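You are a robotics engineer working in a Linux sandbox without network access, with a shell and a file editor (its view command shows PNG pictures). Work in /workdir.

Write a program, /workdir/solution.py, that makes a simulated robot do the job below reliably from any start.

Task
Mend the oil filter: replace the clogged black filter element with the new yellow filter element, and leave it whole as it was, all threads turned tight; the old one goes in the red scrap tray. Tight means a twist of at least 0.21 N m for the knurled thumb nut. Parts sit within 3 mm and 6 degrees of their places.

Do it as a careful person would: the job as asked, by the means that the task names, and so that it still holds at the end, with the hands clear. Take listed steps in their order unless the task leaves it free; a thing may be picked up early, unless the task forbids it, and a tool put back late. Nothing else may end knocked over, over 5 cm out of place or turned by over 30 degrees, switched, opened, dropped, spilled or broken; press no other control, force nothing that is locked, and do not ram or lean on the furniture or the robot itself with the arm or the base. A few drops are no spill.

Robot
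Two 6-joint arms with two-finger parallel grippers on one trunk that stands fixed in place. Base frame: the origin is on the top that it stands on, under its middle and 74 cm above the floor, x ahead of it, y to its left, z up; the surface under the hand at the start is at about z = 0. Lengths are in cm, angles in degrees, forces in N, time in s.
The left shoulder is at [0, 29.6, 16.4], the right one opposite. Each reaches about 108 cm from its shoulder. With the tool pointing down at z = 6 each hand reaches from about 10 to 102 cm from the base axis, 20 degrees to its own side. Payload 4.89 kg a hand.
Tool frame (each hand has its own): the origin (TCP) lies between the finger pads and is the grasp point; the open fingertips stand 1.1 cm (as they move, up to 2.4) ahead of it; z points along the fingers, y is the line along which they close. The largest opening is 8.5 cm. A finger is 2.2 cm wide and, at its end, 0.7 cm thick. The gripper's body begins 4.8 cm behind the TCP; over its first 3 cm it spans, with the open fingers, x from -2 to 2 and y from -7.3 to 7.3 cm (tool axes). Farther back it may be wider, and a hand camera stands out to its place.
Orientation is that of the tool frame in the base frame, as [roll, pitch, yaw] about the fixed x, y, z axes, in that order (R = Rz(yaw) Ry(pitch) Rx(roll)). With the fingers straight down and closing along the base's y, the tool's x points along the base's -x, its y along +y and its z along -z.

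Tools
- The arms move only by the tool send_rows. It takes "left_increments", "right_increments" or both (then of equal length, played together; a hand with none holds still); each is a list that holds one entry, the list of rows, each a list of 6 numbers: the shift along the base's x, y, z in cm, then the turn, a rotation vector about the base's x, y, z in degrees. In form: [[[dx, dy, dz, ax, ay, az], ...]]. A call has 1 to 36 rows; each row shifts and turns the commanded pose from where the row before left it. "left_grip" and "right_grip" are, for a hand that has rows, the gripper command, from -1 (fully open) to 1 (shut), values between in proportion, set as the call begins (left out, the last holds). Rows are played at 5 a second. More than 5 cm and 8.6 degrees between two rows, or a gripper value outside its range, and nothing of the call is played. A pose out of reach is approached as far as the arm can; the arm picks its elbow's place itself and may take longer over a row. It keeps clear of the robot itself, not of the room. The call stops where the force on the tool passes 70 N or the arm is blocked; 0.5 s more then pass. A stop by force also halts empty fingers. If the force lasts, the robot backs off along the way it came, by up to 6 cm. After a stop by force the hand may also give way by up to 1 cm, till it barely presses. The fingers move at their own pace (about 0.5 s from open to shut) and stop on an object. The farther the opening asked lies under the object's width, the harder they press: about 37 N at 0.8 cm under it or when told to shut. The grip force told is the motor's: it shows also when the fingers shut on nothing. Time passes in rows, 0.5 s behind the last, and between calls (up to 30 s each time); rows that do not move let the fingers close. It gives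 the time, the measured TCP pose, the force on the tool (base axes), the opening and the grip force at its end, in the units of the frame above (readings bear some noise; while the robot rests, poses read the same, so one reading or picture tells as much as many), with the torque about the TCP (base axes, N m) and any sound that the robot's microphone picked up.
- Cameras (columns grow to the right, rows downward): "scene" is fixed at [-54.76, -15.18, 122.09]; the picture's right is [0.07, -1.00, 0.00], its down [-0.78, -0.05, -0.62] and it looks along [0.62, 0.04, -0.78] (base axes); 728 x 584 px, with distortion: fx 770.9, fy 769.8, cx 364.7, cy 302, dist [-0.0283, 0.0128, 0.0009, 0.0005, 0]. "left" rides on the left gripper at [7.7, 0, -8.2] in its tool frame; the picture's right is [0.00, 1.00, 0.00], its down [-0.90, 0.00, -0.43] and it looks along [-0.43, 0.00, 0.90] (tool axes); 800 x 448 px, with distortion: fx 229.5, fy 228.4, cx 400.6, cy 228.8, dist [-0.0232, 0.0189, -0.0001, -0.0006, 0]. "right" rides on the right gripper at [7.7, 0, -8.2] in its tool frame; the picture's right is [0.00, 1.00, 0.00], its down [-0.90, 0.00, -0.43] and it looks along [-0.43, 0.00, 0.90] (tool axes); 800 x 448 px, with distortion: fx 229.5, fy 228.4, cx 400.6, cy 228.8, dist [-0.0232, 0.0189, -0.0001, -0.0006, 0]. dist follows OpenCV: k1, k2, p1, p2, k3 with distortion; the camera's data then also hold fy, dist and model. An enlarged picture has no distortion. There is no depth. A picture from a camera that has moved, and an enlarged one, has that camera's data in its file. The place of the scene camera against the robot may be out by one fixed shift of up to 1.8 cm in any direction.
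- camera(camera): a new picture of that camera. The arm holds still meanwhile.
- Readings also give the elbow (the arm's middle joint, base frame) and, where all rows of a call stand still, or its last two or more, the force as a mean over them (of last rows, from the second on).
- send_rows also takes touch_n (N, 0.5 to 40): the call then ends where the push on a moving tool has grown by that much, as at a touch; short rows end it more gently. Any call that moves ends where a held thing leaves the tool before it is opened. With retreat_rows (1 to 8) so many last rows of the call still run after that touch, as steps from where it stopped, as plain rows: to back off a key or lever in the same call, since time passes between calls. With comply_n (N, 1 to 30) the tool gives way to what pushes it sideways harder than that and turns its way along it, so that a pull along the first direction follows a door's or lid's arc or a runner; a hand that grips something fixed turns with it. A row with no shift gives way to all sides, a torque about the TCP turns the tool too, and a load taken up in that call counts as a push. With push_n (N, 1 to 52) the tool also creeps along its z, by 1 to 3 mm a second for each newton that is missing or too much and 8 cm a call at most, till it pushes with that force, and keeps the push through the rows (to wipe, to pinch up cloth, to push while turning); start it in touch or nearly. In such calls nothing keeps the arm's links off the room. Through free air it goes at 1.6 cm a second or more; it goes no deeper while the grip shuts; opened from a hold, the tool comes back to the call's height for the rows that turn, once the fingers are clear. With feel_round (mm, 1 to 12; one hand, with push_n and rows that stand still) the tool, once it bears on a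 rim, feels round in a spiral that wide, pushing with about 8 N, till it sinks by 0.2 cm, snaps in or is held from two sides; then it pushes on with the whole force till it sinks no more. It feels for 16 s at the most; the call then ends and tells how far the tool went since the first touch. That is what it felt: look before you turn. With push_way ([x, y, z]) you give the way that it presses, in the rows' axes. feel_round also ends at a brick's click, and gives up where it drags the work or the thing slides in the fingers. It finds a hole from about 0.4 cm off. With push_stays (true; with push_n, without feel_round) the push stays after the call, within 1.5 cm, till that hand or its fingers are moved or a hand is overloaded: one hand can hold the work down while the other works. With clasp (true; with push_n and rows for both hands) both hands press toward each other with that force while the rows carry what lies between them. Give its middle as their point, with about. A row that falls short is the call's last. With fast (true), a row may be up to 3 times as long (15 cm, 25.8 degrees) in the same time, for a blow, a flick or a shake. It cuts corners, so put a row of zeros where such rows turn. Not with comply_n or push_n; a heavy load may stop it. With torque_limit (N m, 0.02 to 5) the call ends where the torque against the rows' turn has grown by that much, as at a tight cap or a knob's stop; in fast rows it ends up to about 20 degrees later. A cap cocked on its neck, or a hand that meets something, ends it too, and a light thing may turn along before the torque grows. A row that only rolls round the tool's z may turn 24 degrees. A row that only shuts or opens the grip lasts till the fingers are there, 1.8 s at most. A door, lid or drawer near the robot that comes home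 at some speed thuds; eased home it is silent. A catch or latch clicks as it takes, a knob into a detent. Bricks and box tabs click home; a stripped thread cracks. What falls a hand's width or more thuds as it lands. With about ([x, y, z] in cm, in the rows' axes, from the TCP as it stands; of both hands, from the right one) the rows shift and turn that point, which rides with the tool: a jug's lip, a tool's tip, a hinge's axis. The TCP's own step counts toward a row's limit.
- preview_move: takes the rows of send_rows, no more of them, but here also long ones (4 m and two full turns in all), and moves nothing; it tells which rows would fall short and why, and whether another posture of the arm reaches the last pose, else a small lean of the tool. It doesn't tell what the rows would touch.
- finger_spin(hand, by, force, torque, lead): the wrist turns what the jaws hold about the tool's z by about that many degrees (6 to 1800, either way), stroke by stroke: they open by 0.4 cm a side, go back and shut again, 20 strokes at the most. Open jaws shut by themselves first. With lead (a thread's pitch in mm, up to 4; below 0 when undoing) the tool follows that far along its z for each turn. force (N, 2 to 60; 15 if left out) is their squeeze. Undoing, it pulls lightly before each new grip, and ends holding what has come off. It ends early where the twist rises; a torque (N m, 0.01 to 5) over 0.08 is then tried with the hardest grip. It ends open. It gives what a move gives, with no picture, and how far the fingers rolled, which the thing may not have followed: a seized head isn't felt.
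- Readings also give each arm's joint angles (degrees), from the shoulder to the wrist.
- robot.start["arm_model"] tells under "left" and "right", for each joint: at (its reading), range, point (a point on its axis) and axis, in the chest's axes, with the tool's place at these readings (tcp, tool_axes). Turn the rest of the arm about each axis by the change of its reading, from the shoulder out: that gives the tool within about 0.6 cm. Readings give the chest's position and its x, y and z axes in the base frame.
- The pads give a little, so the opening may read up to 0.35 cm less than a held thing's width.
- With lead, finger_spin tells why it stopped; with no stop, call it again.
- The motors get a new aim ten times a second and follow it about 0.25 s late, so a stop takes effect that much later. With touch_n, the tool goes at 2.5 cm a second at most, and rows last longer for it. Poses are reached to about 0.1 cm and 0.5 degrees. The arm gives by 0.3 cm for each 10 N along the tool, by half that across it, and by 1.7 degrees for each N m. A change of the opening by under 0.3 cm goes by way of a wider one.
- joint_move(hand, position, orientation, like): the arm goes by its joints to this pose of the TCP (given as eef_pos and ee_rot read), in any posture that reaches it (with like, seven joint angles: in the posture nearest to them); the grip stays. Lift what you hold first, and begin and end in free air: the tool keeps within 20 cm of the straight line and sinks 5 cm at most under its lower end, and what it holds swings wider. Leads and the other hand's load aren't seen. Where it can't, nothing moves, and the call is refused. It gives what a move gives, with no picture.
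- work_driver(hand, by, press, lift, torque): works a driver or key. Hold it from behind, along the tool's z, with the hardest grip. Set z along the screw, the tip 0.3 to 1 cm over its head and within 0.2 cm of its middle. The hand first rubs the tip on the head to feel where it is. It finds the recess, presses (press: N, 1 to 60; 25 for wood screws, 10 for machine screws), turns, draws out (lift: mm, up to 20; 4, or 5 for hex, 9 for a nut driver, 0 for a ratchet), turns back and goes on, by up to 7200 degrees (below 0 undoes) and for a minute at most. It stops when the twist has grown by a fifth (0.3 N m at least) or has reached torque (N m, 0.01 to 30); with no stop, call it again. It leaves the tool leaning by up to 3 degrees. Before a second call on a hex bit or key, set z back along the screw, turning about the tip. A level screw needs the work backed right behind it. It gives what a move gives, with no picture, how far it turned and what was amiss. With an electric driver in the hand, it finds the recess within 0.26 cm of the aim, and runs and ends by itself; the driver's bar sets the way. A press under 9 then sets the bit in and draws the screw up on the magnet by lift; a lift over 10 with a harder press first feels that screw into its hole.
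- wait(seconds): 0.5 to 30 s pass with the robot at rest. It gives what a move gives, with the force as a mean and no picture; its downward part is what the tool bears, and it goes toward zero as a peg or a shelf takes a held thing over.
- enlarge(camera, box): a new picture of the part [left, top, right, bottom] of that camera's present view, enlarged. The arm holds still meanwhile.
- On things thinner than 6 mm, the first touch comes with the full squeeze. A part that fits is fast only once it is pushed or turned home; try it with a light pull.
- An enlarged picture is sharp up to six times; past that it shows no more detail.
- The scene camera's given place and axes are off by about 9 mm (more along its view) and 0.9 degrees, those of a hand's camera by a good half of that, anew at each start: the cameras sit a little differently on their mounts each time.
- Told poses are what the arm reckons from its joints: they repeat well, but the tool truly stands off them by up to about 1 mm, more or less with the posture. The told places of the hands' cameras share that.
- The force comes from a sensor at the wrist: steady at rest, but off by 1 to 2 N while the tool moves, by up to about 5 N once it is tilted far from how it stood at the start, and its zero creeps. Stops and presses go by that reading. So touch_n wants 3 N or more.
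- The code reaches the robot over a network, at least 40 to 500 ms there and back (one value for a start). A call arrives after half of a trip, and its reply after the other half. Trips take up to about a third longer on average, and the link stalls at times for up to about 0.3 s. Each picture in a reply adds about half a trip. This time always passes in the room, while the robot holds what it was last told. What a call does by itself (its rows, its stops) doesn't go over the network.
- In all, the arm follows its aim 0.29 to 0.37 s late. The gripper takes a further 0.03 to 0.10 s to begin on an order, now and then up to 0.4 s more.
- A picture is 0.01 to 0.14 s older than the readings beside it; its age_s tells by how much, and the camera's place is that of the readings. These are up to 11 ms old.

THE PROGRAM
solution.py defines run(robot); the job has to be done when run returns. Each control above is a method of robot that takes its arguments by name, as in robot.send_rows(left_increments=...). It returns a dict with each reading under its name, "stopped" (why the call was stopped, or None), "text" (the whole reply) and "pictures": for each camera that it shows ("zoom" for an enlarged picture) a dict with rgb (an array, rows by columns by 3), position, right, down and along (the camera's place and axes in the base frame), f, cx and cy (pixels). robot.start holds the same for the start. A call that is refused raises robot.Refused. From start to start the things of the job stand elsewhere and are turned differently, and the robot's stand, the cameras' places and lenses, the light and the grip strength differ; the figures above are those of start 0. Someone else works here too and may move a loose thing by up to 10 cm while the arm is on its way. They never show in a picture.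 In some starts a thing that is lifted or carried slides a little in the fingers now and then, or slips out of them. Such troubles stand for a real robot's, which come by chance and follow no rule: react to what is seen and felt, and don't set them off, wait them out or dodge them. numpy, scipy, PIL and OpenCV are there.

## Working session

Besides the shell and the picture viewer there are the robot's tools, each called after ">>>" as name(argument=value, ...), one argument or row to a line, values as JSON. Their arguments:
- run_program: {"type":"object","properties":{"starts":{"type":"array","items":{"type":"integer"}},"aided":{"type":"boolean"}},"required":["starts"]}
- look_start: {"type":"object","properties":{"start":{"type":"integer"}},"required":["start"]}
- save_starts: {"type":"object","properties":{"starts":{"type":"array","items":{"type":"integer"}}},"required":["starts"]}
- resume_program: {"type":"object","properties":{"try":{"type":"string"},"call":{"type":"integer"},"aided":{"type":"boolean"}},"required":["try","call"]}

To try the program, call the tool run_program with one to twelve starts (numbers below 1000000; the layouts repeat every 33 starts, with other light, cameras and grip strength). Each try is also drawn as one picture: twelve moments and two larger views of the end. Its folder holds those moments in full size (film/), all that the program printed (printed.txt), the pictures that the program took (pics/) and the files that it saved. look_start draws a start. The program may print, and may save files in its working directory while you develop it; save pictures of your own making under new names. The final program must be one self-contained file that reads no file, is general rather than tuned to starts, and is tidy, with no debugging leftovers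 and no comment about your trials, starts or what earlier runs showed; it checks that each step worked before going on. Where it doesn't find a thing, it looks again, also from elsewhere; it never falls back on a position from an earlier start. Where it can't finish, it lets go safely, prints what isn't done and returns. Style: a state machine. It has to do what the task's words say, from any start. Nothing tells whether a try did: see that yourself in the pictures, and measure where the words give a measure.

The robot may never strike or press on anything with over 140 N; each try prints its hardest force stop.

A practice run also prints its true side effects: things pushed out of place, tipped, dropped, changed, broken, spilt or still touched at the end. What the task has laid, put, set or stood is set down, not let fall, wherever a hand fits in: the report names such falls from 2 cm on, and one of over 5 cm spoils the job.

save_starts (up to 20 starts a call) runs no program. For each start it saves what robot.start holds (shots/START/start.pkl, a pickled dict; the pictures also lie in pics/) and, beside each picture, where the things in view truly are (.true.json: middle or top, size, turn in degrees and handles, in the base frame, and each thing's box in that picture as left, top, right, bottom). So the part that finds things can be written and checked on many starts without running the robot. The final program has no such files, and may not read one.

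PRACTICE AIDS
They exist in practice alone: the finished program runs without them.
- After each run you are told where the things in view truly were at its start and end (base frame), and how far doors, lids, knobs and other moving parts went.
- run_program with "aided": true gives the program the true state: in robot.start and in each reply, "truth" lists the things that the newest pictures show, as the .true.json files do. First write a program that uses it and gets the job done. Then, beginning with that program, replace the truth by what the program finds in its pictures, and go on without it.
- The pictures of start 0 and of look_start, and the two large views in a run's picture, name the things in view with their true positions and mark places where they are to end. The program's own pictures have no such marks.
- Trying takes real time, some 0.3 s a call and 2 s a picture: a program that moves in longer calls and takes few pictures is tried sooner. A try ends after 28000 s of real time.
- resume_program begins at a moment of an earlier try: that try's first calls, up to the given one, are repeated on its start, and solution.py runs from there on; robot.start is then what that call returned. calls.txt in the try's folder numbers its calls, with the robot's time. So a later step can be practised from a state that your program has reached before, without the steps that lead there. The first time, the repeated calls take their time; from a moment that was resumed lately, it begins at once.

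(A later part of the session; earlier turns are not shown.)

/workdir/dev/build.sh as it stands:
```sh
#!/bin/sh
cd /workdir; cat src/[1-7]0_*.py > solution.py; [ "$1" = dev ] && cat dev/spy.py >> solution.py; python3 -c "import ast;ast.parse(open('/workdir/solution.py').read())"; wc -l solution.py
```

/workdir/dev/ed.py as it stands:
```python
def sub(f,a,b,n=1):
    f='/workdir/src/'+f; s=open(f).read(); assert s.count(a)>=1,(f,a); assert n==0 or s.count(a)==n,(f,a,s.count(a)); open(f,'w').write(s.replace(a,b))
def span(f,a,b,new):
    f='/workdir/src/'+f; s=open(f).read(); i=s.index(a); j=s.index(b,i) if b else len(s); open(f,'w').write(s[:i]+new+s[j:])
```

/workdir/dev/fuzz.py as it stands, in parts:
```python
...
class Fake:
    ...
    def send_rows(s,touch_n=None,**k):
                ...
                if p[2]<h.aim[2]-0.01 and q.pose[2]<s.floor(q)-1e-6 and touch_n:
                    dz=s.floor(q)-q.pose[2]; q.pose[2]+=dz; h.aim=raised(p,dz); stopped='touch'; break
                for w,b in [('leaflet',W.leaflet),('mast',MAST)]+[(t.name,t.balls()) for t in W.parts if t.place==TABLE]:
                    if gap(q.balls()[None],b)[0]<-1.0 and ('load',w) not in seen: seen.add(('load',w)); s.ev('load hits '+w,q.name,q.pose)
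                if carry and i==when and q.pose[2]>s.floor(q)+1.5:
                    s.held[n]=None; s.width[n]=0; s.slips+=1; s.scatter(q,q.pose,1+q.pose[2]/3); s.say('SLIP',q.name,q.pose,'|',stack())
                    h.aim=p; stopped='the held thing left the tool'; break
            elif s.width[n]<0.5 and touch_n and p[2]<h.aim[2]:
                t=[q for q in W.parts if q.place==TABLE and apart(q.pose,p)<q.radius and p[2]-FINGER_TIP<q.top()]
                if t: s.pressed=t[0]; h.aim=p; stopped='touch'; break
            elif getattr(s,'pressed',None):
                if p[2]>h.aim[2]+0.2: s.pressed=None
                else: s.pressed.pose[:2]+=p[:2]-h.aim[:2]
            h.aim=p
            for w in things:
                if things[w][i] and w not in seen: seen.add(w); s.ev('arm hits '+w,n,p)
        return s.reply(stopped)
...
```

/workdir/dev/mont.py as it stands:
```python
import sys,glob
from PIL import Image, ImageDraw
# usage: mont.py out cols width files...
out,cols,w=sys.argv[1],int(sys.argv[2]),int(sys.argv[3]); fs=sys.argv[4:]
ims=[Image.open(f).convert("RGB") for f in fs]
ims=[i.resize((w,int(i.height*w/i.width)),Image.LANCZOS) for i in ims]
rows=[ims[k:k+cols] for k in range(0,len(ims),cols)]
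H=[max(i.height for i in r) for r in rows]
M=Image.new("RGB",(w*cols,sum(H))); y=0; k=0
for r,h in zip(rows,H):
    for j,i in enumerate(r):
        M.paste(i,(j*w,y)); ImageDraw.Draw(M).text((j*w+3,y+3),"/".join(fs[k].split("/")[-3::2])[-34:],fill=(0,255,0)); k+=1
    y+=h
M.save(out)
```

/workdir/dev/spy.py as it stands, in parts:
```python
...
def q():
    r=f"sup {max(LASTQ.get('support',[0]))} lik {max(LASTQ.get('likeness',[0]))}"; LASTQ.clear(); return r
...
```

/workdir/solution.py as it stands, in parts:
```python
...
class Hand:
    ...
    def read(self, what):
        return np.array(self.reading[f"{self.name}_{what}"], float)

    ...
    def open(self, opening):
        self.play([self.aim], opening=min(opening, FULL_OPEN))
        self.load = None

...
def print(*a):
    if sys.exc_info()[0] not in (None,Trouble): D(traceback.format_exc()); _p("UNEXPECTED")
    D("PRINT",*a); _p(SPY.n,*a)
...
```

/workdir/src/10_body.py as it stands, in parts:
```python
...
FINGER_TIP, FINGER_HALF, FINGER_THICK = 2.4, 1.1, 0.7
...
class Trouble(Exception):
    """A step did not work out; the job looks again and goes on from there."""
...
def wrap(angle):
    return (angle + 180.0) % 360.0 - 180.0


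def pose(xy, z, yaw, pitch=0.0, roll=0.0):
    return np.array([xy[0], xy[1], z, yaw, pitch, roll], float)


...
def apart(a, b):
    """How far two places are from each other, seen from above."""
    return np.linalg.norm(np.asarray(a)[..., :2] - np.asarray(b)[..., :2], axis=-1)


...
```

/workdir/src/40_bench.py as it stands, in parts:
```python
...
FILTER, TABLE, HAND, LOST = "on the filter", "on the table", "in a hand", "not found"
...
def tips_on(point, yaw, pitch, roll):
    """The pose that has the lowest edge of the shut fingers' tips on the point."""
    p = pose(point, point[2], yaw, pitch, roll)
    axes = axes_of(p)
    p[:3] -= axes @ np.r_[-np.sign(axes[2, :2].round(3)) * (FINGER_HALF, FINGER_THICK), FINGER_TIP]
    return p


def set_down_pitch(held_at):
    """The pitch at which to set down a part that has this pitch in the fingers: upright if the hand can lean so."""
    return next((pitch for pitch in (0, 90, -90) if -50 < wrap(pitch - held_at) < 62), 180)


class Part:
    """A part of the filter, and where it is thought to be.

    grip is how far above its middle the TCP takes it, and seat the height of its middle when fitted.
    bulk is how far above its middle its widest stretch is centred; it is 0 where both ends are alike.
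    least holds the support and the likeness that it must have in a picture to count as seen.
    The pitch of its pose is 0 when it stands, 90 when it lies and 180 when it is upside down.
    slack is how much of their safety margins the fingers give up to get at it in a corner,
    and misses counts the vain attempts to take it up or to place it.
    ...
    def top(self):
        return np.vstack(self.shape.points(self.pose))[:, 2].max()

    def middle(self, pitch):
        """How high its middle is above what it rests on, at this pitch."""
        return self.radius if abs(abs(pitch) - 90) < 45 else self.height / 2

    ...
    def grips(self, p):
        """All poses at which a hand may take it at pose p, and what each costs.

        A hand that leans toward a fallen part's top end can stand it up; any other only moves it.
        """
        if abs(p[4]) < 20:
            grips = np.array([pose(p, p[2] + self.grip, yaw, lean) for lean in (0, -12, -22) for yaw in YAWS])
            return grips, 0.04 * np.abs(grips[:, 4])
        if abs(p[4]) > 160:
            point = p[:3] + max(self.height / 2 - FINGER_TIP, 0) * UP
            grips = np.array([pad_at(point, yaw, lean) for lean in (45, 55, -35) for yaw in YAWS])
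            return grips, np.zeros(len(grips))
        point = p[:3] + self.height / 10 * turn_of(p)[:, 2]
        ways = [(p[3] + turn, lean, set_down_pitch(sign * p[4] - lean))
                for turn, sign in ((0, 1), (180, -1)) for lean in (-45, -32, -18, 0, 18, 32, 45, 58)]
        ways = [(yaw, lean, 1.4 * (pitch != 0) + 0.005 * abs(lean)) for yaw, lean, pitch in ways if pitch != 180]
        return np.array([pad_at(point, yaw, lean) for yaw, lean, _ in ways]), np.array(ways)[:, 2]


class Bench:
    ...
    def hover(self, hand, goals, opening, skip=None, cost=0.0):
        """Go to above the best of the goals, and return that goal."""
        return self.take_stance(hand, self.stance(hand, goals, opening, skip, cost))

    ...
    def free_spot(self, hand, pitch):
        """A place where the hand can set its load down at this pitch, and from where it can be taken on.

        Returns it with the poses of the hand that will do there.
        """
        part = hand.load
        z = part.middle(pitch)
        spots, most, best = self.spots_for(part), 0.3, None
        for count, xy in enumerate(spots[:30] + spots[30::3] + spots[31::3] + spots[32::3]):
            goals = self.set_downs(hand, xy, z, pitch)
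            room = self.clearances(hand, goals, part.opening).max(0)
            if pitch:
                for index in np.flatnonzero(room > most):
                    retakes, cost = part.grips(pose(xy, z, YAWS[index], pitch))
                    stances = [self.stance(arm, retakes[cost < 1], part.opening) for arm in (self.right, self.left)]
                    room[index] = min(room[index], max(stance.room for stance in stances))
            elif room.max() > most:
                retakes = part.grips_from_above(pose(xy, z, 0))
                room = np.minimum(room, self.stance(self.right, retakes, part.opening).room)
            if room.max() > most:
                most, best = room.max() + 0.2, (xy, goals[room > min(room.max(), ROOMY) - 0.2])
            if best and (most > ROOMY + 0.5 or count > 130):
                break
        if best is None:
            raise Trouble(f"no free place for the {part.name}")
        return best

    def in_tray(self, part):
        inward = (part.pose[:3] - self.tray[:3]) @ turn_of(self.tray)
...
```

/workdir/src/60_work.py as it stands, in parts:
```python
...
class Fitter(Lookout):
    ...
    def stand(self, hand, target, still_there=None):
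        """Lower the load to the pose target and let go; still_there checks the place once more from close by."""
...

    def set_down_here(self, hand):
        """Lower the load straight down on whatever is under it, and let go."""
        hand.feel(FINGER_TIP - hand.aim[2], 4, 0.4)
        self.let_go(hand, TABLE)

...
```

```bash
cd /workdir; cat /tmp/fuzz_250.txt; grep -c "FELL SHORT" runs/037_*/detail.txt; grep -h "UNEXPECTED\|FELL SHORT" runs/037_*/detail.txt | head; dev/build.sh; awk 'length>120' solution.py; python3 -m pyflakes solution.py 2>&1 | head; python3 - <<'E'
import ast,re
s=open('/workdir/solution.py').read(); t=ast.parse(s)
names=[n.name for n in ast.walk(t) if isinstance(n,(ast.FunctionDef,ast.ClassDef))]
for n in t.body:
    if isinstance(n,ast.Assign): names+=[x.id for tt in n.targets for x in ast.walk(tt) if isinstance(x,ast.Name)]
print([n for n in set(names) if len(re.findall(r'\b'+n+r'\b',s))<2])
E
```

```text
L4 268 False 1 179 {} ['174 Trouble: no free place for the thumb nut.'] 198
L1 364 True 3 247 {'load hits mast': 1}  6
L4 334 False 1 1110 {} ['1108 Trouble: the thumb nut does not stand where it was put.'] 501
L17 380 True 3 342 {'load hits mast': 1}  28
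ok 148 of 150 slips 264 {'load hits mast': 2}
runs/037_start347/detail.txt:0
runs/037_start368/detail.txt:0
runs/037_start396/detail.txt:0
runs/037_start398/detail.txt:0
runs/037_start400/detail.txt:0
runs/037_start408/detail.txt:0
1795 solution.py
python3.13: No module named pyflakes
[]
```

```bash
cd /workdir && for s in 268 334 364 380; do echo == $s; cat /tmp/fuzz/$s.txt | cut -c1-220 | awk '{k=$0; sub(/^[0-9]+ /,"",k); if(k!=p) print; p=k}' | head -24; done
```

```text
== 268
46 pick_up left new element [  3.3 -27.1   2.9   0.    0.    0. ] [  3.3 -27.1   4.8 -60.  -12.    0. ] 0.0
118 SLIP thumb nut [ 14.9 -17.5   1.6 -98.   90.    0. ] | remove_nut/put_by/set_aside/hover/take_stance/travel
118 Trouble: the right arm stopped: the held thing left the tool.
124 MOVED thumb nut [ 19.4 -17.7   1.6 -98.   90.    0. ]
124 pick_up left thumb nut [ 14.9 -17.5   1.6 -98.   90.    0. ] [ 14.8 -18.3   2.9  82.  -32.    0. ] 0.0
130 Trouble: the thumb nut is not where it was.
134 pick_up left thumb nut [ 19.4 -17.7   1.6 -98.   90.    0. ] [ 19.3 -18.2   2.9 -98.   18.    0. ] 0.0
149 pick_up right thumb nut [ 14.  -24.    1.6  60.   90.    0. ] [  14.4  -23.3    2.9 -120.   -32.     0. ] 0.0
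160 Trouble: no free place for the thumb nut.
179 Not done: stopped at the step 'remove nut'.
179 The thumb nut is on the table.
179 The housing is on the filter.
179 The old element is on the filter.
179 The new element is on the table.
== 334
46 pick_up left new element [  3.3 -27.1   2.9   0.    0.    0. ] [  3.3 -27.1   4.8 -60.  -12.    0. ] 0.0
121 SLIP thumb nut [ 17.1 -15.2   1.6 -30.9  90.    0. ] | remove_nut/put_by/set_aside/stand/lower/feel
121 Trouble: slipped out.
126 pick_up right thumb nut [ 17.1 -15.2   1.6 -30.9  90.    0. ] [ 17.2 -15.3   2.6 149.1   0.    0. ] 0.0
141 MOVED thumb nut [11.8 33.3  1.6 15.  90.   0. ]
141 pick_up left thumb nut [20.  32.   1.6 15.  90.   0. ] [21.1 32.3  2.7 15.  45.   0. ] 0.0
147 Trouble: the thumb nut is not where it was.
151 drag_clear thumb nut [11.8 33.3  1.6 15.  90.   0. ]
234 Trouble: the thumb nut does not stand where it was put.
236 drag_clear thumb nut [11.8 33.3  1.6 15.  90.   0. ]
312 Trouble: the thumb nut does not stand where it was put.
314 drag_clear thumb nut [11.8 33.3  1.6 15.  90.   0. ]
390 Trouble: the thumb nut does not stand where it was put.
392 drag_clear thumb nut [11.8 33.3  1.6 15.  90.   0. ]
484 Trouble: the thumb nut does not stand where it was put.
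486 drag_clear thumb nut [11.8 33.3  1.6 15.  90.   0. ]
558 Trouble: the thumb nut does not stand where it was put.
560 drag_clear thumb nut [11.8 33.3  1.6 15.  90.   0. ]
634 Trouble: the thumb nut does not stand where it was put.
636 drag_clear thumb nut [11.8 33.3  1.6 15.  90.   0. ]
714 Trouble: the thumb nut does not stand where it was put.
716 drag_clear thumb nut [11.8 33.3  1.6 15.  90.   0. ]
794 Trouble: the thumb nut does not stand where it was put.
796 drag_clear thumb nut [11.8 33.3  1.6 15.  90.   0. ]
== 364
97 SLIP thumb nut [ 10.  -14.1   0.8   0.    0.    0. ] | remove_nut/put_by/set_aside/stand/feel
97 Trouble: the thumb nut did not come down on its place.
124 SLIP old element [24.8 13.9  3.3  0.   0.   0. ] | scrap_old_element/put_in_tray/stand/feel
124 Trouble: the old element did not come down on its place.
129 pick_up right new element [ 25.8 -25.1   2.9   0.    0.    0. ]  0.0
138 SLIP new element [ 6.6 -2.9  2.9  0.   0.   0. ] | fit_new_element/fit/slide_on/hover/take_stance/travel
138 Trouble: the right arm stopped: the held thing left the tool.
144 pick_up right new element [ 6.6 -2.9  2.9  0.   0.   0. ] [  6.6  -2.9   4.8 150.  -22.    0. ] 0.0
152 EVENT load hits mast new element [ 6.6 -2.9 10.6  0.   0.   0. ] | fit_new_element/fit/slide_on/take/bring_in_reach/pick_up/rise_to/move
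159 pick_up right new element [ 14.    0.    2.9 165.    0.    0. ]  0.0
174 pick_up right housing [  36.   -24.     3.9 -105.     0.     0. ]  0.0
189 pick_up right thumb nut [ 10.  -14.1   0.8   0.    0.    0. ]  0.0
243 The thumb nut is tightened with 0.40 N m.
247 Done: the new element is in, the nut is tight and the old element is in the tray.
== 380
48 pick_up left new element [ -0.3 -30.4   2.9   0.    0.    0. ] [ -0.3 -30.4   4.8 -60.  -12.    0. ] 0.0
133 SLIP housing [ 27.9  20.3   3.9   0.  180.    0. ] | remove_housing/put_by/set_aside/hover/take_stance/travel
133 Trouble: the right arm stopped: the held thing left the tool.
137 pick_up right housing [ 27.9  20.3   3.9   0.  180.    0. ] [ 27.8  20.4   5.6 -45.  -35.    0. ] 0.0
152 pick_up left housing [30.  24.   2.9 15.  90.   0. ] [  30.9   24.2    3.2 -165.   -32.     0. ] 0.0
166 SLIP housing [ 28.5  15.9   2.9 -71.4  90.    0. ] | remove_housing/put_by/bring_in_reach/set_aside/stand/feel
166 Trouble: the housing did not come down on its place.
174 pick_up right housing [ 28.5  15.9   2.9 -71.4  90.    0. ] [ 28.7  15.3   3.2 108.6  32.    0. ] 0.0
191 pick_up left housing [  18.   -24.     2.9 -165.    90.     0. ] [ 17.1 -24.2   3.2  15.  -32.    0. ] 0.0
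226 pick_up right new element [ 18.    0.    2.9 -60.    0.    0. ]  0.0
235 SLIP new element [  8.2   1.2   2.2 -31.3  90.    0. ] | fit_new_element/fit/slide_on/hover/take_stance/travel
235 Trouble: the right arm stopped: the held thing left the tool.
239 pick_up right new element [  8.2   1.2   2.2 -31.3  90.    0. ] [  9.1   0.7   2.9 148.7 -32.    0. ] 0.8
247 EVENT load hits mast new element [  8.2   1.2  10.7 -31.3  90.    0. ] | fit_new_element/fit/slide_on/take/bring_in_reach/pick_up/rise_to/move
254 pick_up right new element [18.  -0.   2.9 90.   0.   0. ]  0.0
269 pick_up right housing [36.  34.   3.9 75.   0.   0. ]  0.0
284 pick_up right thumb nut [ 20.  -14.    0.8 -45.    0.    0. ]  0.0
338 The thumb nut is tightened with 0.40 N m.
342 Done: the new element is in, the nut is tight and the old element is in the tray.
```

```bash
cd /workdir && grep -n "set_down_pitch\|free_spot" src/*.py dev/*.py | grep -v solution_0; python3 - <<'E'
import sys; sys.path.insert(0,'dev')
from ed import *
span('40_bench.py','def set_down_pitch(held_at):','class Part:','''def set_down_pitches(held_at):
    """The pitches at which the hand can set down a part that has this pitch in the fingers, upright first."""
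    return [pitch for pitch in (0, 90, -90) if -50 < wrap(pitch - held_at) < 62] or [180]


''')
sub('40_bench.py','set_down_pitch(sign * p[4] - lean))','set_down_pitches(sign * p[4] - lean)[0])')
sub('40_bench.py','''        Returns it with the poses of the hand that will do there.
''','''        Returns it with the poses of the hand that will do there, or None.
''')
sub('40_bench.py','''        if best is None:
            raise Trouble(f"no free place for the {part.name}")
        return best

    def in_tray''','''        return best

    def in_tray''')
span('60_work.py','''        part = hand.load
        pitch = set_down_pitch(''','    def set_down_here','''        part = hand.load
        for failures, pitch in enumerate(set_down_pitches(hand.grasp[3])):
            spot = self.free_spot(hand, pitch)
            if spot:
                xy, goals = spot
                self.taken_spots.append(xy)
                goal = self.hover(hand, goals, part.opening)
                self.stand(hand, pose(xy, part.middle(pitch), goal[3], pitch))
                self.taken_spots.pop()
                part.misses += failures
                return
        raise Trouble(f"no free place for the {part.name}")

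''')
s=open('dev/fuzz.py').read()
a="t=[q for q in W.parts if q.place==TABLE and apart(q.pose,p)<q.radius and p[2]-FINGER_TIP<q.top()]"
assert a in s
s=s.replace(a,"tip=2*p[:3]-tips_on(p[:3],*p[3:])[:3]; t=[q for q in W.parts if q.place==TABLE and apart(q.pose,tip)<q.radius+0.3 and tip[2]<q.top()]")
open('dev/fuzz.py','w').write(s)
E
dev/build.sh; (timeout 560 python3 dev/fuzz.py 0 0 0.08 268 334 45 59 v 2>&1 | tail -20)
```

```text
src/40_bench.py:37:def set_down_pitch(held_at):
src/40_bench.py:110:        ways = [(p[3] + turn, lean, set_down_pitch(sign * p[4] - lean))
src/40_bench.py:260:    def free_spot(self, hand, pitch):
src/60_work.py:203:        pitch = set_down_pitch(hand.grasp[3])
src/60_work.py:204:        xy, goals = self.free_spot(hand, pitch)
dev/drag_test.py:16:        xy,goals=self.free_spot(hand,90); goal=self.hover(hand,goals,part.opening)
dev/eval_spots.py:11:        try: xy,goals=J.free_spot(hand,0)
dev/spy.py:64:traced(Job,'free_spot',None,True); traced(Job,'bring_in_reach'); traced(Job,'arc',None,True); traced(Job,'lower',lambda s,r,h,*a:(h.read('ft_force'),q()),True)
1798 solution.py
L4 268 True 3 373 {}  33
L12 45 True 3 332 {}  50
L4 334 True 3 398 {}  92
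L26 59 True 4 332 {}  25
ok 4 of 4 slips 13 {}
```

```bash
cd /workdir && awk 'length>120' solution.py; grep -n "def best_drag" -A 36 solution.py; grep -n "def free_spot" -A 26 solution.py; grep -n "#" solution.py; grep -n "open(\|import " solution.py | grep -v "hand.open\|def open"; cp solution.py dev/solution_038.py; rm -rf src_bak_038; cp -r src src_bak_038; md5sum solution.py
```

```text
1308:    def best_drag(self, part):
1309-        """The hand that can drag a cornered part toward the open, its stance at the drag's end, and the drag."""
1310-        ways = np.c_[np.cos(np.radians(YAWS)), np.sin(np.radians(YAWS)), np.zeros((len(YAWS), 4))]
1311-        things = np.vstack([self.obstacles(part)] + [[*arm.links.base[:2], 3, 9] for arm in (self.left, self.right)])
1312-        ends = [part.balls() + far * ways[:, None, :4] for far in (2, DRAG)]
1313-        merits = sum(np.minimum(gap(end, things), 6) + np.minimum(TABLE_DEPTH - 12 - gap(end, self.wall), 0)
1314-                     - 0.1 * apart(end[:, 1], self.stud) for end in ends)
1315-        turns = np.array([(yaw, *lean) for lean in DRAG_LEANS for yaw in YAWS])
1316-        lean_cost = 0.03 * np.abs(turns[:, 1:]).sum(1) + 0.3 * self.dice.random(len(turns))
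1317-        for ahead in (-0.8, 0.8 * part.radius):
1318-            for way in np.argsort(-merits)[:10:3]:
1319-                point = np.r_[part.pose[:2] + (DRAG + ahead) * ways[way, :2], part.top()]
1320-                cost = lean_cost + 0.5 * np.abs(np.sin(np.radians(turns[:, 0] - YAWS[way])))
1321-                goals = np.array([tips_on(point, *turn) for turn in turns])
1322-                hand, stance = self.best_hand(goals, 0.0, part, cost, -DRAG * ways[way])
1323-                if stance.room > NO_ROOM:
1324-                    return hand, stance, DRAG * ways[way]
1325-        raise Trouble(f"no hand gets at the {part.name}")
1326-
1327-    def drag_clear(self, part):
1328-        """Roll or slide a cornered part out: the shut fingers come down in the open, reach in and press on its top."""
1329-        part.slack, part.misses = 1.0, 0
1330-        hand, stance, drag = self.best_drag(part)
1331-        end = self.take_stance(hand, stance)
1332-        hand.shut()
1333-        if not hand.feel(end[2] + 1.2 - hand.aim[2], 4, 1.0):
1334-            hand.play(between(hand.aim, hand.aim - drag, 1.0), touch_n=4)
1335-            hand.feel(-1.2 - min(part.top() - 0.8, 1.8), 4, 0.2)
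1336-            pressing = raised(hand.aim, -0.18)
1337-            hand.play([pressing, *between(pressing, np.r_[end[:2], pressing[2:]], 0.4)])
1338-        hand.rise_to(TRAVEL_Z)
1339-        self.find(hand, part)
1340-
1341-    def pick_up(self, hand, part, grips):
1342-        """Take a loose part up, looking at it again from just above it and from between the fingers."""
1343-        part.misses += 1
1344-        grip, planned = self.hover(hand, grips, part.opening, part), part.pose
983:    def free_spot(self, hand, pitch):
984-        """A place where the hand can set its load down at this pitch, and from where it can be taken on.
985-
986-        Returns it with the poses of the hand that will do there, or None.
987-        """
988-        part = hand.load
989-        z = part.middle(pitch)
990-        spots, most, best = self.spots_for(part), 0.3, None
991-        for count, xy in enumerate(spots[:30] + spots[30::3] + spots[31::3] + spots[32::3]):
992-            goals = self.set_downs(hand, xy, z, pitch)
993-            room = self.clearances(hand, goals, part.opening).max(0)
994-            if pitch:
995-                for index in np.flatnonzero(room > most):
996-                    retakes, cost = part.grips(pose(xy, z, YAWS[index], pitch))
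997-                    stances = [self.stance(arm, retakes[cost < 1], part.opening) for arm in (self.right, self.left)]
998-                    room[index] = min(room[index], max(stance.room for stance in stances))
999-            elif room.max() > most:
1000-                retakes = part.grips_from_above(pose(xy, z, 0))
1001-                room = np.minimum(room, self.stance(self.right, retakes, part.opening).room)
1002-            if room.max() > most:
1003-                most, best = room.max() + 0.2, (xy, goals[room > min(room.max(), ROOMY) - 0.2])
1004-            if best and (most > ROOMY + 0.5 or count > 130):
1005-                break
1006-        return best
1007-
1008-    def in_tray(self, part):
1009-        inward = (part.pose[:3] - self.tray[:3]) @ turn_of(self.tray)
21:# The robot.
628:# The outlines of the things, about their middles.
726:# The bench. At TRAVEL_Z the fingers pass over the filter. A clearance of ROOMY is ample, one under NO_ROOM too small.
1013:# Where the hand looks from: the stations (x, y) of the first survey, and the lookouts (x, y, yaw) of a search.
1237:# The thumb nut.
1238:LEAD = 0.125 / 360      # how far its thread takes it for each degree
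1239:NUT_OPENING = 4.8       # the opening at which the fingers swing round it
1240:NUT_GRIP = 1.55         # the TCP's height over its middle
1241:NUT_LOOSE = 13.65       # the height of its middle at the thread's end
1242:PULL_FORCE = 2.5        # N; a nut that holds back harder is on its thread
1243:SEAT_TORQUE = 0.12      # N m; the twist at which it has met the housing
1244:TIGHT_TORQUE = 0.33     # N m; the job asks for 0.21
1246:# Dragging a part out of a corner: how far, and the (pitch, roll) by which the hand may lean.
9:from collections import Counter, namedtuple
11:import cv2
12:import numpy as np
13:from scipy import ndimage
14:from scipy.optimize import least_squares
15:from scipy.spatial.distance import cdist
16:from scipy.spatial.transform import Rotation
0da62ee00a52edc5296c592ffda0c1b7  solution.py
```

>>> run_program(
  starts=[420,421,422,423,424,425,426,427,428,429,430,431],
  aided=false,
)

```text
start 420: the program ran to its end; ended at 721 s after 432 calls; force stops 0; side effects: none; picture: runs/038_start420/film.png
truly, at the start (base frame, cm): yellow filter element middle [4.0, -24.8, 2.9], turned 151.0 degrees; blue filter housing middle [16.0, -10.0, 8.1], turned -90.0 degrees; knurled thumb nut middle [16.0, -10.0, 12.8], turned -90.0 degrees; leaflet middle [39.5, -9.3, 13.3], turned -78.0 degrees
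truly, at the end (base frame, cm): blue filter housing middle [16.0, -10.0, 8.1], turned -75.0 degrees; knurled thumb nut middle [16.0, -10.0, 12.8], turned -49.0 degrees; clogged black filter element middle [10.0, 20.2, 3.3], turned 30.0 degrees; red scrap tray top [10.4, 19.0, 0.4], turned -56.0 degrees
Trouble: the thumb nut is not where it was.
The thumb nut is tightened with 0.37 N m.
Done: the new element is in, the nut is tight and the old element is in the tray.

start 421: the program ran to its end; ended at 734 s after 381 calls; force stops 0; side effects: none; picture: runs/038_start421/film.png
truly, at the start (base frame, cm): yellow filter element middle [28.7, -32.2, 2.9], turned -27.0 degrees; blue filter housing middle [31.0, -5.0, 8.1], turned -90.0 degrees; knurled thumb nut middle [31.0, -5.0, 12.8], turned -90.0 degrees; red scrap tray top [39.7, 18.5, 0.4], turned -109.0 degrees; leaflet middle [65.2, -7.0, 13.3], turned -92.0 degrees; red scrap tray middle [39.7, 18.5, 1.4], turned -109.0 degrees
truly, at the end (base frame, cm): yellow filter element middle [31.0, -5.0, 7.1], turned -29.0 degrees; blue filter housing middle [31.0, -5.1, 8.1], turned -92.0 degrees; knurled thumb nut middle [31.0, -5.0, 12.8], turned 143.0 degrees; clogged black filter element middle [40.0, 18.3, 3.3], turned -60.0 degrees; red scrap tray top [39.7, 18.5, 0.4], turned -109.0 degrees
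The thumb nut is tightened with 0.33 N m.
Done: the new element is in, the nut is tight and the old element is in the tray.

start 422: the program ran to its end; ended at 821 s after 481 calls; force stops 0; side effects: none; picture: runs/038_start422/film.png
truly, at the start (base frame, cm): yellow filter element middle [24.1, -33.9, 2.9], turned 72.0 degrees; blue filter housing middle [16.0, -10.0, 8.1], turned -90.0 degrees; knurled thumb nut middle [16.0, -10.0, 12.8], turned -90.0 degrees; red scrap tray top [11.5, 18.4, 0.4], turned -121.0 degrees; leaflet middle [38.5, -3.2, 13.3], turned -79.0 degrees
truly, at the end (base frame, cm): blue filter housing middle [16.0, -10.0, 8.1], turned -91.0 degrees; knurled thumb nut middle [16.0, -10.0, 12.8], turned -110.0 degrees; clogged black filter element middle [11.8, 17.7, 3.3], turned -149.0 degrees; red scrap tray top [11.5, 18.4, 0.4], turned -121.0 degrees
Trouble: the right arm stopped: stopped in row 10 (right hand): the held thing left the tool; the commanded pose is now the measured one.
Trouble: the right arm stopped: stopped in row 6 (right hand): the held thing left the tool; the commanded pose is now the measured one.
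The thumb nut is tightened with 0.36 N m.
Done: the new element is in, the nut is tight and the old element is in the tray.

start 423: the program ran to its end; ended at 648 s after 381 calls; force stops 0; side effects: none; picture: runs/038_start423/film.png
truly, at the start (base frame, cm): yellow filter element middle [17.5, -22.4, 2.9], turned 167.0 degrees; blue filter housing middle [16.0, -10.0, 8.1], turned -90.0 degrees; knurled thumb nut middle [16.0, -10.0, 12.8], turned -90.0 degrees; red scrap tray top [22.2, 16.1, 0.4], turned -99.0 degrees; leaflet middle [44.0, -0.9, 13.3], turned -88.0 degrees
truly, at the end (base frame, cm): yellow filter element middle [16.0, -10.1, 7.1], turned -180.0 degrees; blue filter housing middle [16.1, -10.0, 8.1], turned -91.0 degrees; knurled thumb nut middle [16.0, -10.0, 12.8], turned 115.0 degrees; clogged black filter element middle [22.5, 15.4, 3.3], turned -89.0 degrees; red scrap tray top [22.2, 16.1, 0.4], turned -99.0 degrees
The thumb nut is tightened with 0.34 N m.
Done: the new element is in, the nut is tight and the old element is in the tray.

start 424: the program ran to its end; ended at 683 s after 384 calls; force stops 0; side effects: none; picture: runs/038_start424/film.png
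truly, at the start (base frame, cm): yellow filter element middle [16.4, -23.4, 2.9], turned 20.0 degrees; blue filter housing middle [16.0, -10.0, 8.1], turned -90.0 degrees; knurled thumb nut middle [16.0, -10.0, 12.8], turned -90.0 degrees; red scrap tray top [7.0, 21.2, 0.4], turned -52.0 degrees; leaflet middle [41.2, 1.0, 13.3], turned -92.0 degrees
truly, at the end (base frame, cm): yellow filter element middle [16.0, -10.0, 7.1], turned 23.0 degrees; blue filter housing middle [16.0, -10.0, 8.1], turned -75.0 degrees; knurled thumb nut middle [16.0, -10.0, 12.8], turned -151.0 degrees; clogged black filter element middle [7.1, 21.1, 3.3], turned 99.0 degrees; red scrap tray top [7.0, 21.2, 0.4], turned -52.0 degrees
Trouble: the scrap tray has been moved.
The thumb nut is tightened with 0.34 N m.
Done: the new element is in, the nut is tight and the old element is in the tray.

start 425: the program ran to its end; ended at 740 s after 395 calls; force stops 0; side effects: none; picture: runs/038_start425/film.png
truly, at the start (base frame, cm): yellow filter element middle [23.0, -15.0, 2.9], turned 115.0 degrees; blue filter housing middle [31.0, -5.0, 8.1], turned -90.0 degrees; knurled thumb nut middle [31.0, -5.0, 12.8], turned -90.0 degrees; red scrap tray top [31.9, 12.3, 0.4], turned -85.0 degrees; red scrap tray middle [31.9, 12.3, 1.4], turned -85.0 degrees; leaflet middle [63.9, -5.7, 13.3], turned -82.0 degrees
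truly, at the end (base frame, cm): yellow filter element middle [31.0, -5.1, 7.1], turned 118.0 degrees; blue filter housing middle [31.0, -5.1, 8.1], turned -91.0 degrees; knurled thumb nut middle [31.0, -5.0, 12.8], turned -24.0 degrees; clogged black filter element middle [32.3, 12.0, 3.3], turned -45.0 degrees; red scrap tray top [31.9, 12.3, 0.4], turned -85.0 degrees
Trouble: the new element is not where it was.
The thumb nut is tightened with 0.33 N m.
Done: the new element is in, the nut is tight and the old element is in the tray.

start 426: the program ran to its end; ended at 643 s after 341 calls; force stops 0; side effects: none; picture: runs/038_start426/film.png
truly, at the start (base frame, cm): yellow filter element middle [33.4, -18.8, 2.9], turned -66.0 degrees; blue filter housing middle [31.0, -5.0, 8.1], turned -90.0 degrees; knurled thumb nut middle [31.0, -5.0, 12.8], turned -90.0 degrees; red scrap tray top [20.8, 14.2, 0.4], turned -115.0 degrees; leaflet middle [57.3, -4.1, 13.3], turned -87.0 degrees
truly, at the end (base frame, cm): yellow filter element middle [31.0, -4.9, 7.1], turned -66.0 degrees; blue filter housing middle [31.0, -5.0, 8.1], turned -61.0 degrees; knurled thumb nut middle [31.0, -5.0, 12.8], turned -175.0 degrees; clogged black filter element middle [20.9, 14.3, 3.3], turned -105.0 degrees; red scrap tray top [20.8, 14.2, 0.4], turned -115.0 degrees
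The thumb nut is tightened with 0.48 N m.
Done: the new element is in, the nut is tight and the old element is in the tray.

start 427: the program ran to its end; ended at 687 s after 394 calls; force stops 0; side effects: none; picture: runs/038_start427/film.png
truly, at the start (base frame, cm): yellow filter element middle [32.3, -23.8, 2.9], turned 3.0 degrees; blue filter housing middle [31.0, -5.0, 8.1], turned -90.0 degrees; knurled thumb nut middle [31.0, -5.0, 12.8], turned -90.0 degrees; red scrap tray top [30.3, 14.2, 0.4], turned -118.0 degrees; leaflet middle [56.4, -12.2, 13.3], turned -91.0 degrees; red scrap tray middle [30.3, 14.2, 1.4], turned -118.0 degrees
truly, at the end (base frame, cm): yellow filter element middle [31.0, -5.0, 7.1], turned 3.0 degrees; blue filter housing middle [31.0, -5.0, 8.1], turned -61.0 degrees; knurled thumb nut middle [31.0, -5.0, 12.8], turned -10.0 degrees; clogged black filter element middle [29.6, 13.8, 3.3], turned -75.0 degrees; red scrap tray top [30.3, 14.2, 0.4], turned -118.0 degrees
Trouble: the thumb nut did not come up: stopped in row 5 (right hand): the held thing left the tool; the commanded pose is now the measured one.
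The thumb nut is tightened with 0.34 N m.
Done: the new element is in, the nut is tight and the old element is in the tray.

start 428: the program ran to its end; ended at 646 s after 386 calls; force stops 0; side effects: none; picture: runs/038_start428/film.png
truly, at the start (base frame, cm): yellow filter element middle [36.7, -11.0, 2.9], turned -50.0 degrees; blue filter housing middle [26.0, -10.0, 8.1], turned -90.0 degrees; knurled thumb nut middle [26.0, -10.0, 12.8], turned -90.0 degrees; leaflet middle [53.0, 2.1, 13.3], turned -93.0 degrees
truly, at the end (base frame, cm): yellow filter element middle [26.0, -10.1, 7.1], turned -57.0 degrees; blue filter housing middle [26.0, -10.0, 8.1], turned -91.0 degrees; knurled thumb nut middle [26.0, -10.0, 12.8], turned 60.0 degrees; clogged black filter element middle [18.2, 10.5, 3.3], turned -75.0 degrees; red scrap tray top [18.4, 10.1, 0.4], turned -120.0 degrees
Trouble: the new element is not where it was.
The thumb nut is tightened with 0.34 N m.
Done: the new element is in, the nut is tight and the old element is in the tray.

start 429: the program ran to its end; ended at 641 s after 375 calls; force stops 1, the hardest at 70 N; side effects: none; picture: runs/038_start429/film.png
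truly, at the start (base frame, cm): yellow filter element middle [28.5, -8.0, 2.9], turned 40.0 degrees; blue filter housing middle [18.4, -9.9, 8.1], turned -45.0 degrees; knurled thumb nut middle [18.4, -9.9, 12.8], turned -45.0 degrees; red scrap tray top [5.9, 17.8, 0.4], turned -41.0 degrees; leaflet middle [43.1, 1.5, 13.3], turned -45.0 degrees
truly, at the end (base frame, cm): yellow filter element middle [18.4, -10.0, 7.1], turned 44.0 degrees; blue filter housing middle [18.4, -10.0, 8.1], turned -138.0 degrees; knurled thumb nut middle [18.4, -9.9, 12.8], turned -29.0 degrees; clogged black filter element middle [5.0, 17.6, 3.3], turned -105.0 degrees; red scrap tray top [5.9, 17.8, 0.4], turned -41.0 degrees
Trouble: the new element is not where it was.
The thumb nut is tightened with 0.40 N m.
Done: the new element is in, the nut is tight and the old element is in the tray.

start 430: the program ran to its end; ended at 592 s after 347 calls; force stops 0; side effects: none; picture: runs/038_start430/film.png
truly, at the start (base frame, cm): yellow filter element middle [25.8, -25.1, 2.9], turned -117.0 degrees; blue filter housing middle [26.0, -10.0, 8.1], turned -90.0 degrees; knurled thumb nut middle [26.0, -10.0, 12.8], turned -90.0 degrees; leaflet middle [56.1, -12.8, 13.3], turned -84.0 degrees
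truly, at the end (base frame, cm): yellow filter element middle [26.0, -10.1, 7.1], turned -118.0 degrees; blue filter housing middle [26.0, -9.9, 8.1], turned -96.0 degrees; knurled thumb nut middle [26.0, -10.0, 12.8], turned 4.0 degrees; clogged black filter element middle [21.9, 13.7, 3.3], turned -45.0 degrees; red scrap tray top [21.9, 14.4, 0.4], turned -92.0 degrees
The thumb nut is tightened with 0.33 N m.
Done: the new element is in, the nut is tight and the old element is in the tray.

start 431: the program ran to its end; ended at 720 s after 411 calls; force stops 0; side effects: none; picture: runs/038_start431/film.png
truly, at the start (base frame, cm): yellow filter element middle [6.6, -21.1, 2.9], turned 73.0 degrees; blue filter housing middle [11.0, 0.0, 8.1], turned -90.0 degrees; knurled thumb nut middle [11.0, 0.0, 12.8], turned -90.0 degrees; leaflet middle [35.4, -13.0, 13.3], turned -87.0 degrees
truly, at the end (base frame, cm): yellow filter element middle [10.9, 0.0, 7.1], turned 120.0 degrees; blue filter housing middle [11.0, 0.1, 8.1], turned -91.0 degrees; knurled thumb nut middle [11.0, 0.0, 12.8], turned 54.0 degrees; clogged black filter element middle [9.0, 17.7, 3.3], turned -120.0 degrees; red scrap tray top [9.1, 17.5, 0.4], turned -70.0 degrees
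Trouble: the new element does not lie as it seemed from afar.
Trouble: the scrap tray has been moved.
The thumb nut is tightened with 0.42 N m.
Done: the new element is in, the nut is tight and the old element is in the tray.
```

```bash
cd /workdir; ls runs/038_start429 ; grep -n -i "force\|stopped" runs/038_start429/calls.txt | cut -c1-260 | head -40
```

```text
calls.txt
film
film.png
pics
printed.txt
solution.py
```

View /workdir/runs/038_start429/film.png

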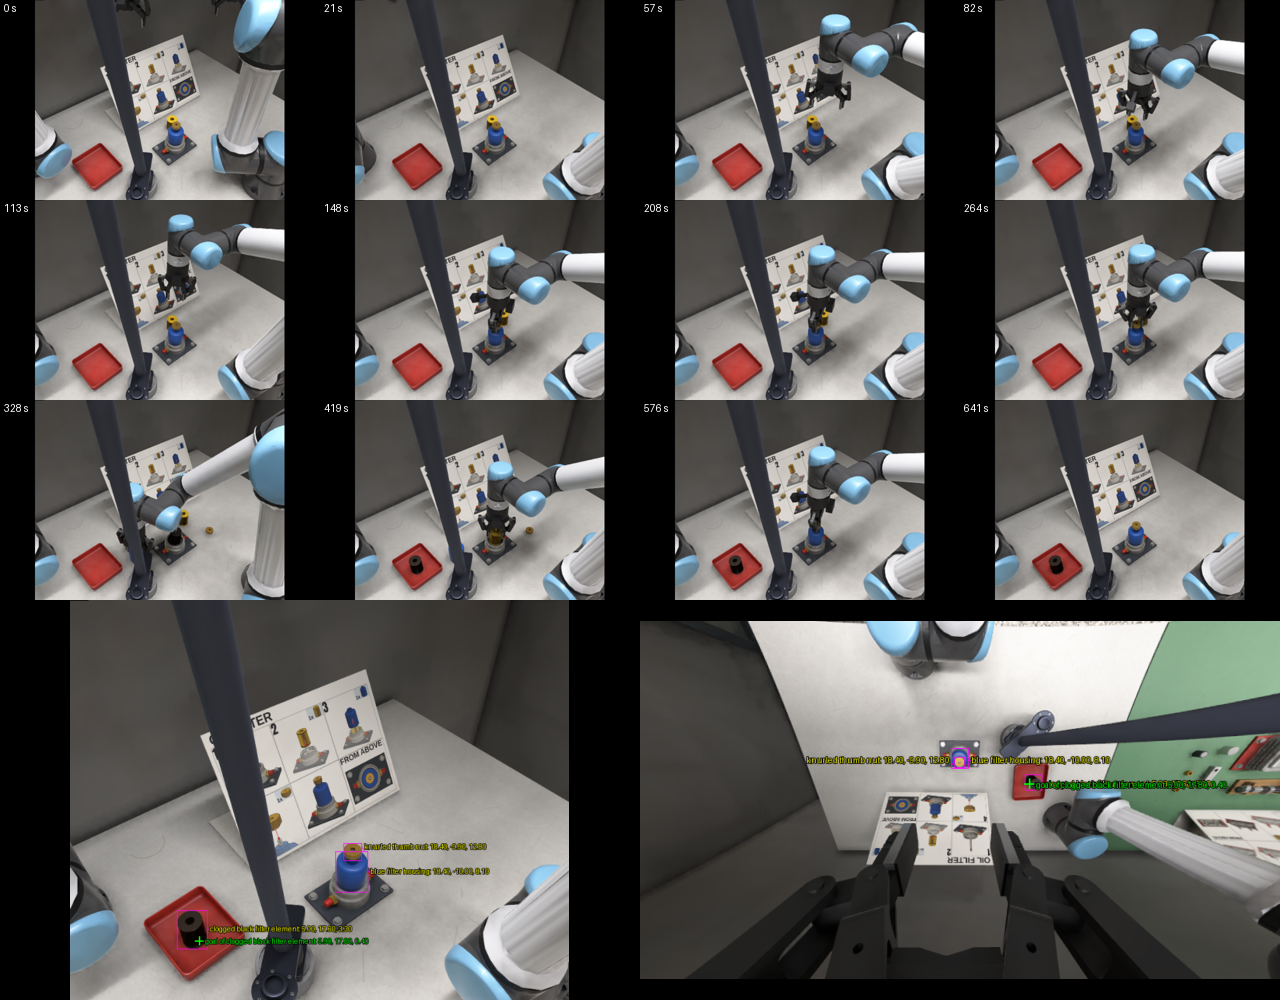

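```bash
cd /workdir && head -40 runs/038_start429/calls.txt | cut -c1-240; wc -l runs/038_start429/calls.txt; cut -d' ' -f1- runs/038_start429/calls.txt | sed 's/[0-9.-]\+/N/g' | sort | uniq -c | sort -rn | head -20 | cut -c1-250
```

```text
1 0.9 s send_rows
2 3.8 s send_rows
3 5.1 s send_rows
4 7.6 s send_rows
5 7.6 s camera
6 8.8 s send_rows
7 8.8 s camera
8 11.2 s send_rows
9 11.2 s camera
10 12.4 s send_rows
11 12.4 s camera
12 14.8 s send_rows
13 14.8 s camera
14 16.0 s send_rows
15 16.0 s camera
16 16.2 s camera
17 16.3 s enlarge
18 20.4 s send_rows
19 21.2 s send_rows
20 22.1 s send_rows
21 26.4 s send_rows
22 27.3 s send_rows
23 27.4 s camera
24 27.5 s enlarge
25 30.7 s send_rows
26 31.6 s send_rows
27 31.6 s enlarge
28 32.8 s send_rows
29 35.9 s send_rows
30 36.8 s send_rows
31 36.9 s enlarge
32 40.1 s send_rows
33 41.0 s send_rows
34 41.0 s enlarge
35 45.8 s send_rows
36 50.1 s send_rows
37 51.6 s send_rows
38 55.6 s send_rows
39 56.5 s send_rows
40 56.6 s camera
375 runs/038_start429/calls.txt
    286 N N s send_rows
     54 N N s enlarge
     19 N N s wait
     16 N N s camera
```

```bash
cd /workdir && ls runs/038_start420/film runs/038_start422/film; ls runs/038_start420/pics | grep png | tail -22 | tr '\n' ' '; echo; ls runs/038_start422/pics | grep png | tail -22 | tr '\n' ' '; rm -f /tmp/m.png; python3 dev/mont.py /tmp/m.png 9 170 $(ls runs/038_start420/pics/*.png | tail -27) $(ls runs/038_start422/pics/*.png | tail -36); dev/build.sh dev
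```

```text
runs/038_start420/film:
00_0s.png
01_35s.png
02_60s.png
03_96s.png
04_122s.png
05_171s.png
06_216s.png
07_306s.png
08_381s.png
09_532s.png
10_622s.png
11_721s.png

runs/038_start422/film:
00_0s.png
01_34s.png
02_59s.png
03_94s.png
04_140s.png
05_204s.png
06_254s.png
07_352s.png
08_488s.png
09_643s.png
10_715s.png
11_821s.png
329_zoom.png 332_zoom.png 337_zoom.png 340_right.png 341_zoom.png 343_zoom.png 352_zoom.png 356_zoom.png 360_zoom.png 362_zoom.png 363_left.png 369_zoom.png 372_zoom.png 380_zoom.png 383_zoom.png 388_zoom.png 391_zoom.png 396_zoom.png 401_zoom.png 477_zoom.png 480_zoom.png 481_right.png 
383_zoom.png 386_zoom.png 395_zoom.png 398_zoom.png 402_zoom.png 404_zoom.png 405_left.png 410_zoom.png 413_zoom.png 414_left.png 418_left.png 419_zoom.png 421_zoom.png 428_zoom.png 432_zoom.png 436_zoom.png 439_zoom.png 444_zoom.png 448_zoom.png 528_zoom.png 531_zoom.png 532_right.png 1891 solution.py
```

View /tmp/m.png

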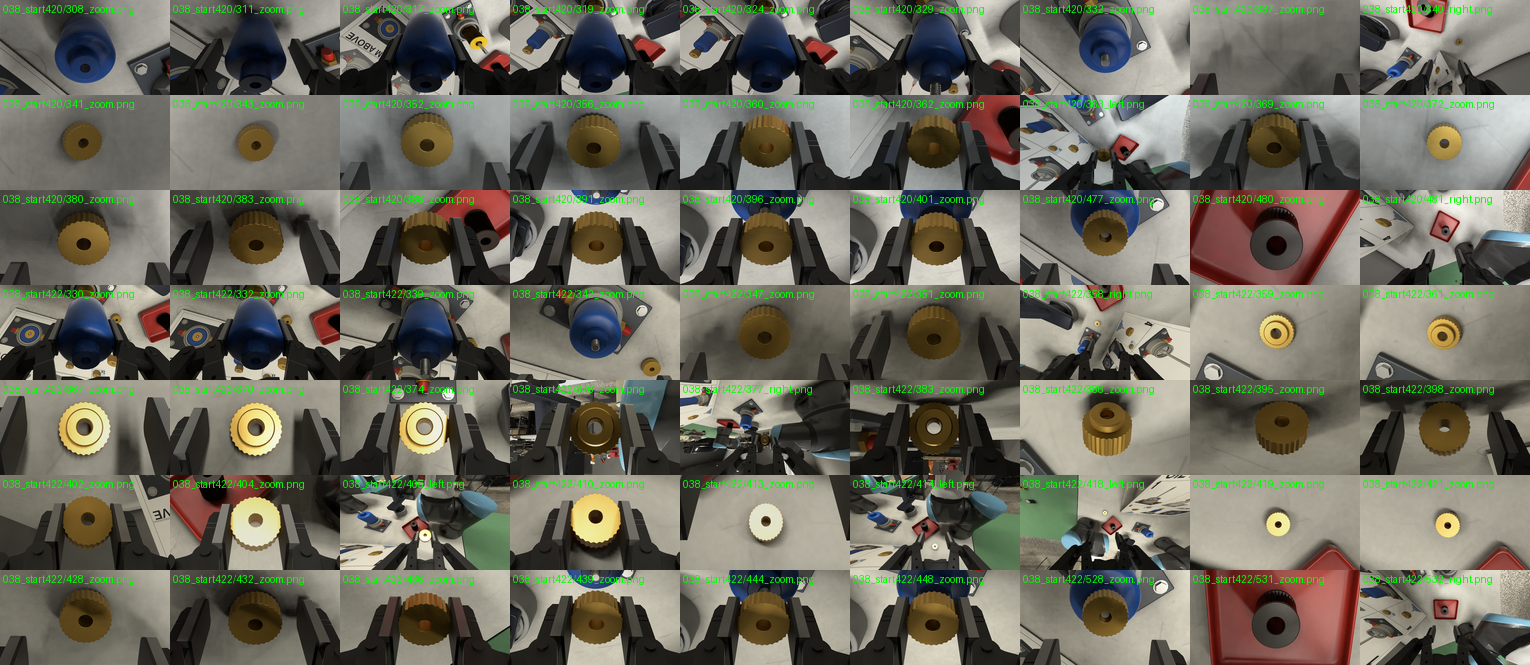

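>>> run_program(
  starts=[429],
  aided=true,
)

```text
start 429: the program ran to its end; ended at 665 s after 379 calls; force stops 0; side effects: none; picture: runs/039_start429/film.png
truly, at the start (base frame, cm): yellow filter element middle [28.5, -8.0, 2.9], turned 40.0 degrees; blue filter housing middle [18.4, -9.9, 8.1], turned -45.0 degrees; knurled thumb nut middle [18.4, -9.9, 12.8], turned -45.0 degrees; red scrap tray top [5.9, 17.8, 0.4], turned -41.0 degrees; leaflet middle [43.1, 1.5, 13.3], turned -45.0 degrees
truly, at the end (base frame, cm): yellow filter element middle [18.3, -9.9, 7.1], turned 26.0 degrees; blue filter housing middle [18.4, -9.9, 8.1], turned -45.0 degrees; knurled thumb nut middle [18.4, -9.9, 12.8], turned -53.0 degrees; clogged black filter element middle [5.2, 17.6, 3.3], turned 165.0 degrees; red scrap tray top [5.9, 17.8, 0.4], turned -41.0 degrees
372 The thumb nut is tightened with 0.39 N m.
379 Done: the new element is in, the nut is tight and the old element is in the tray.
```

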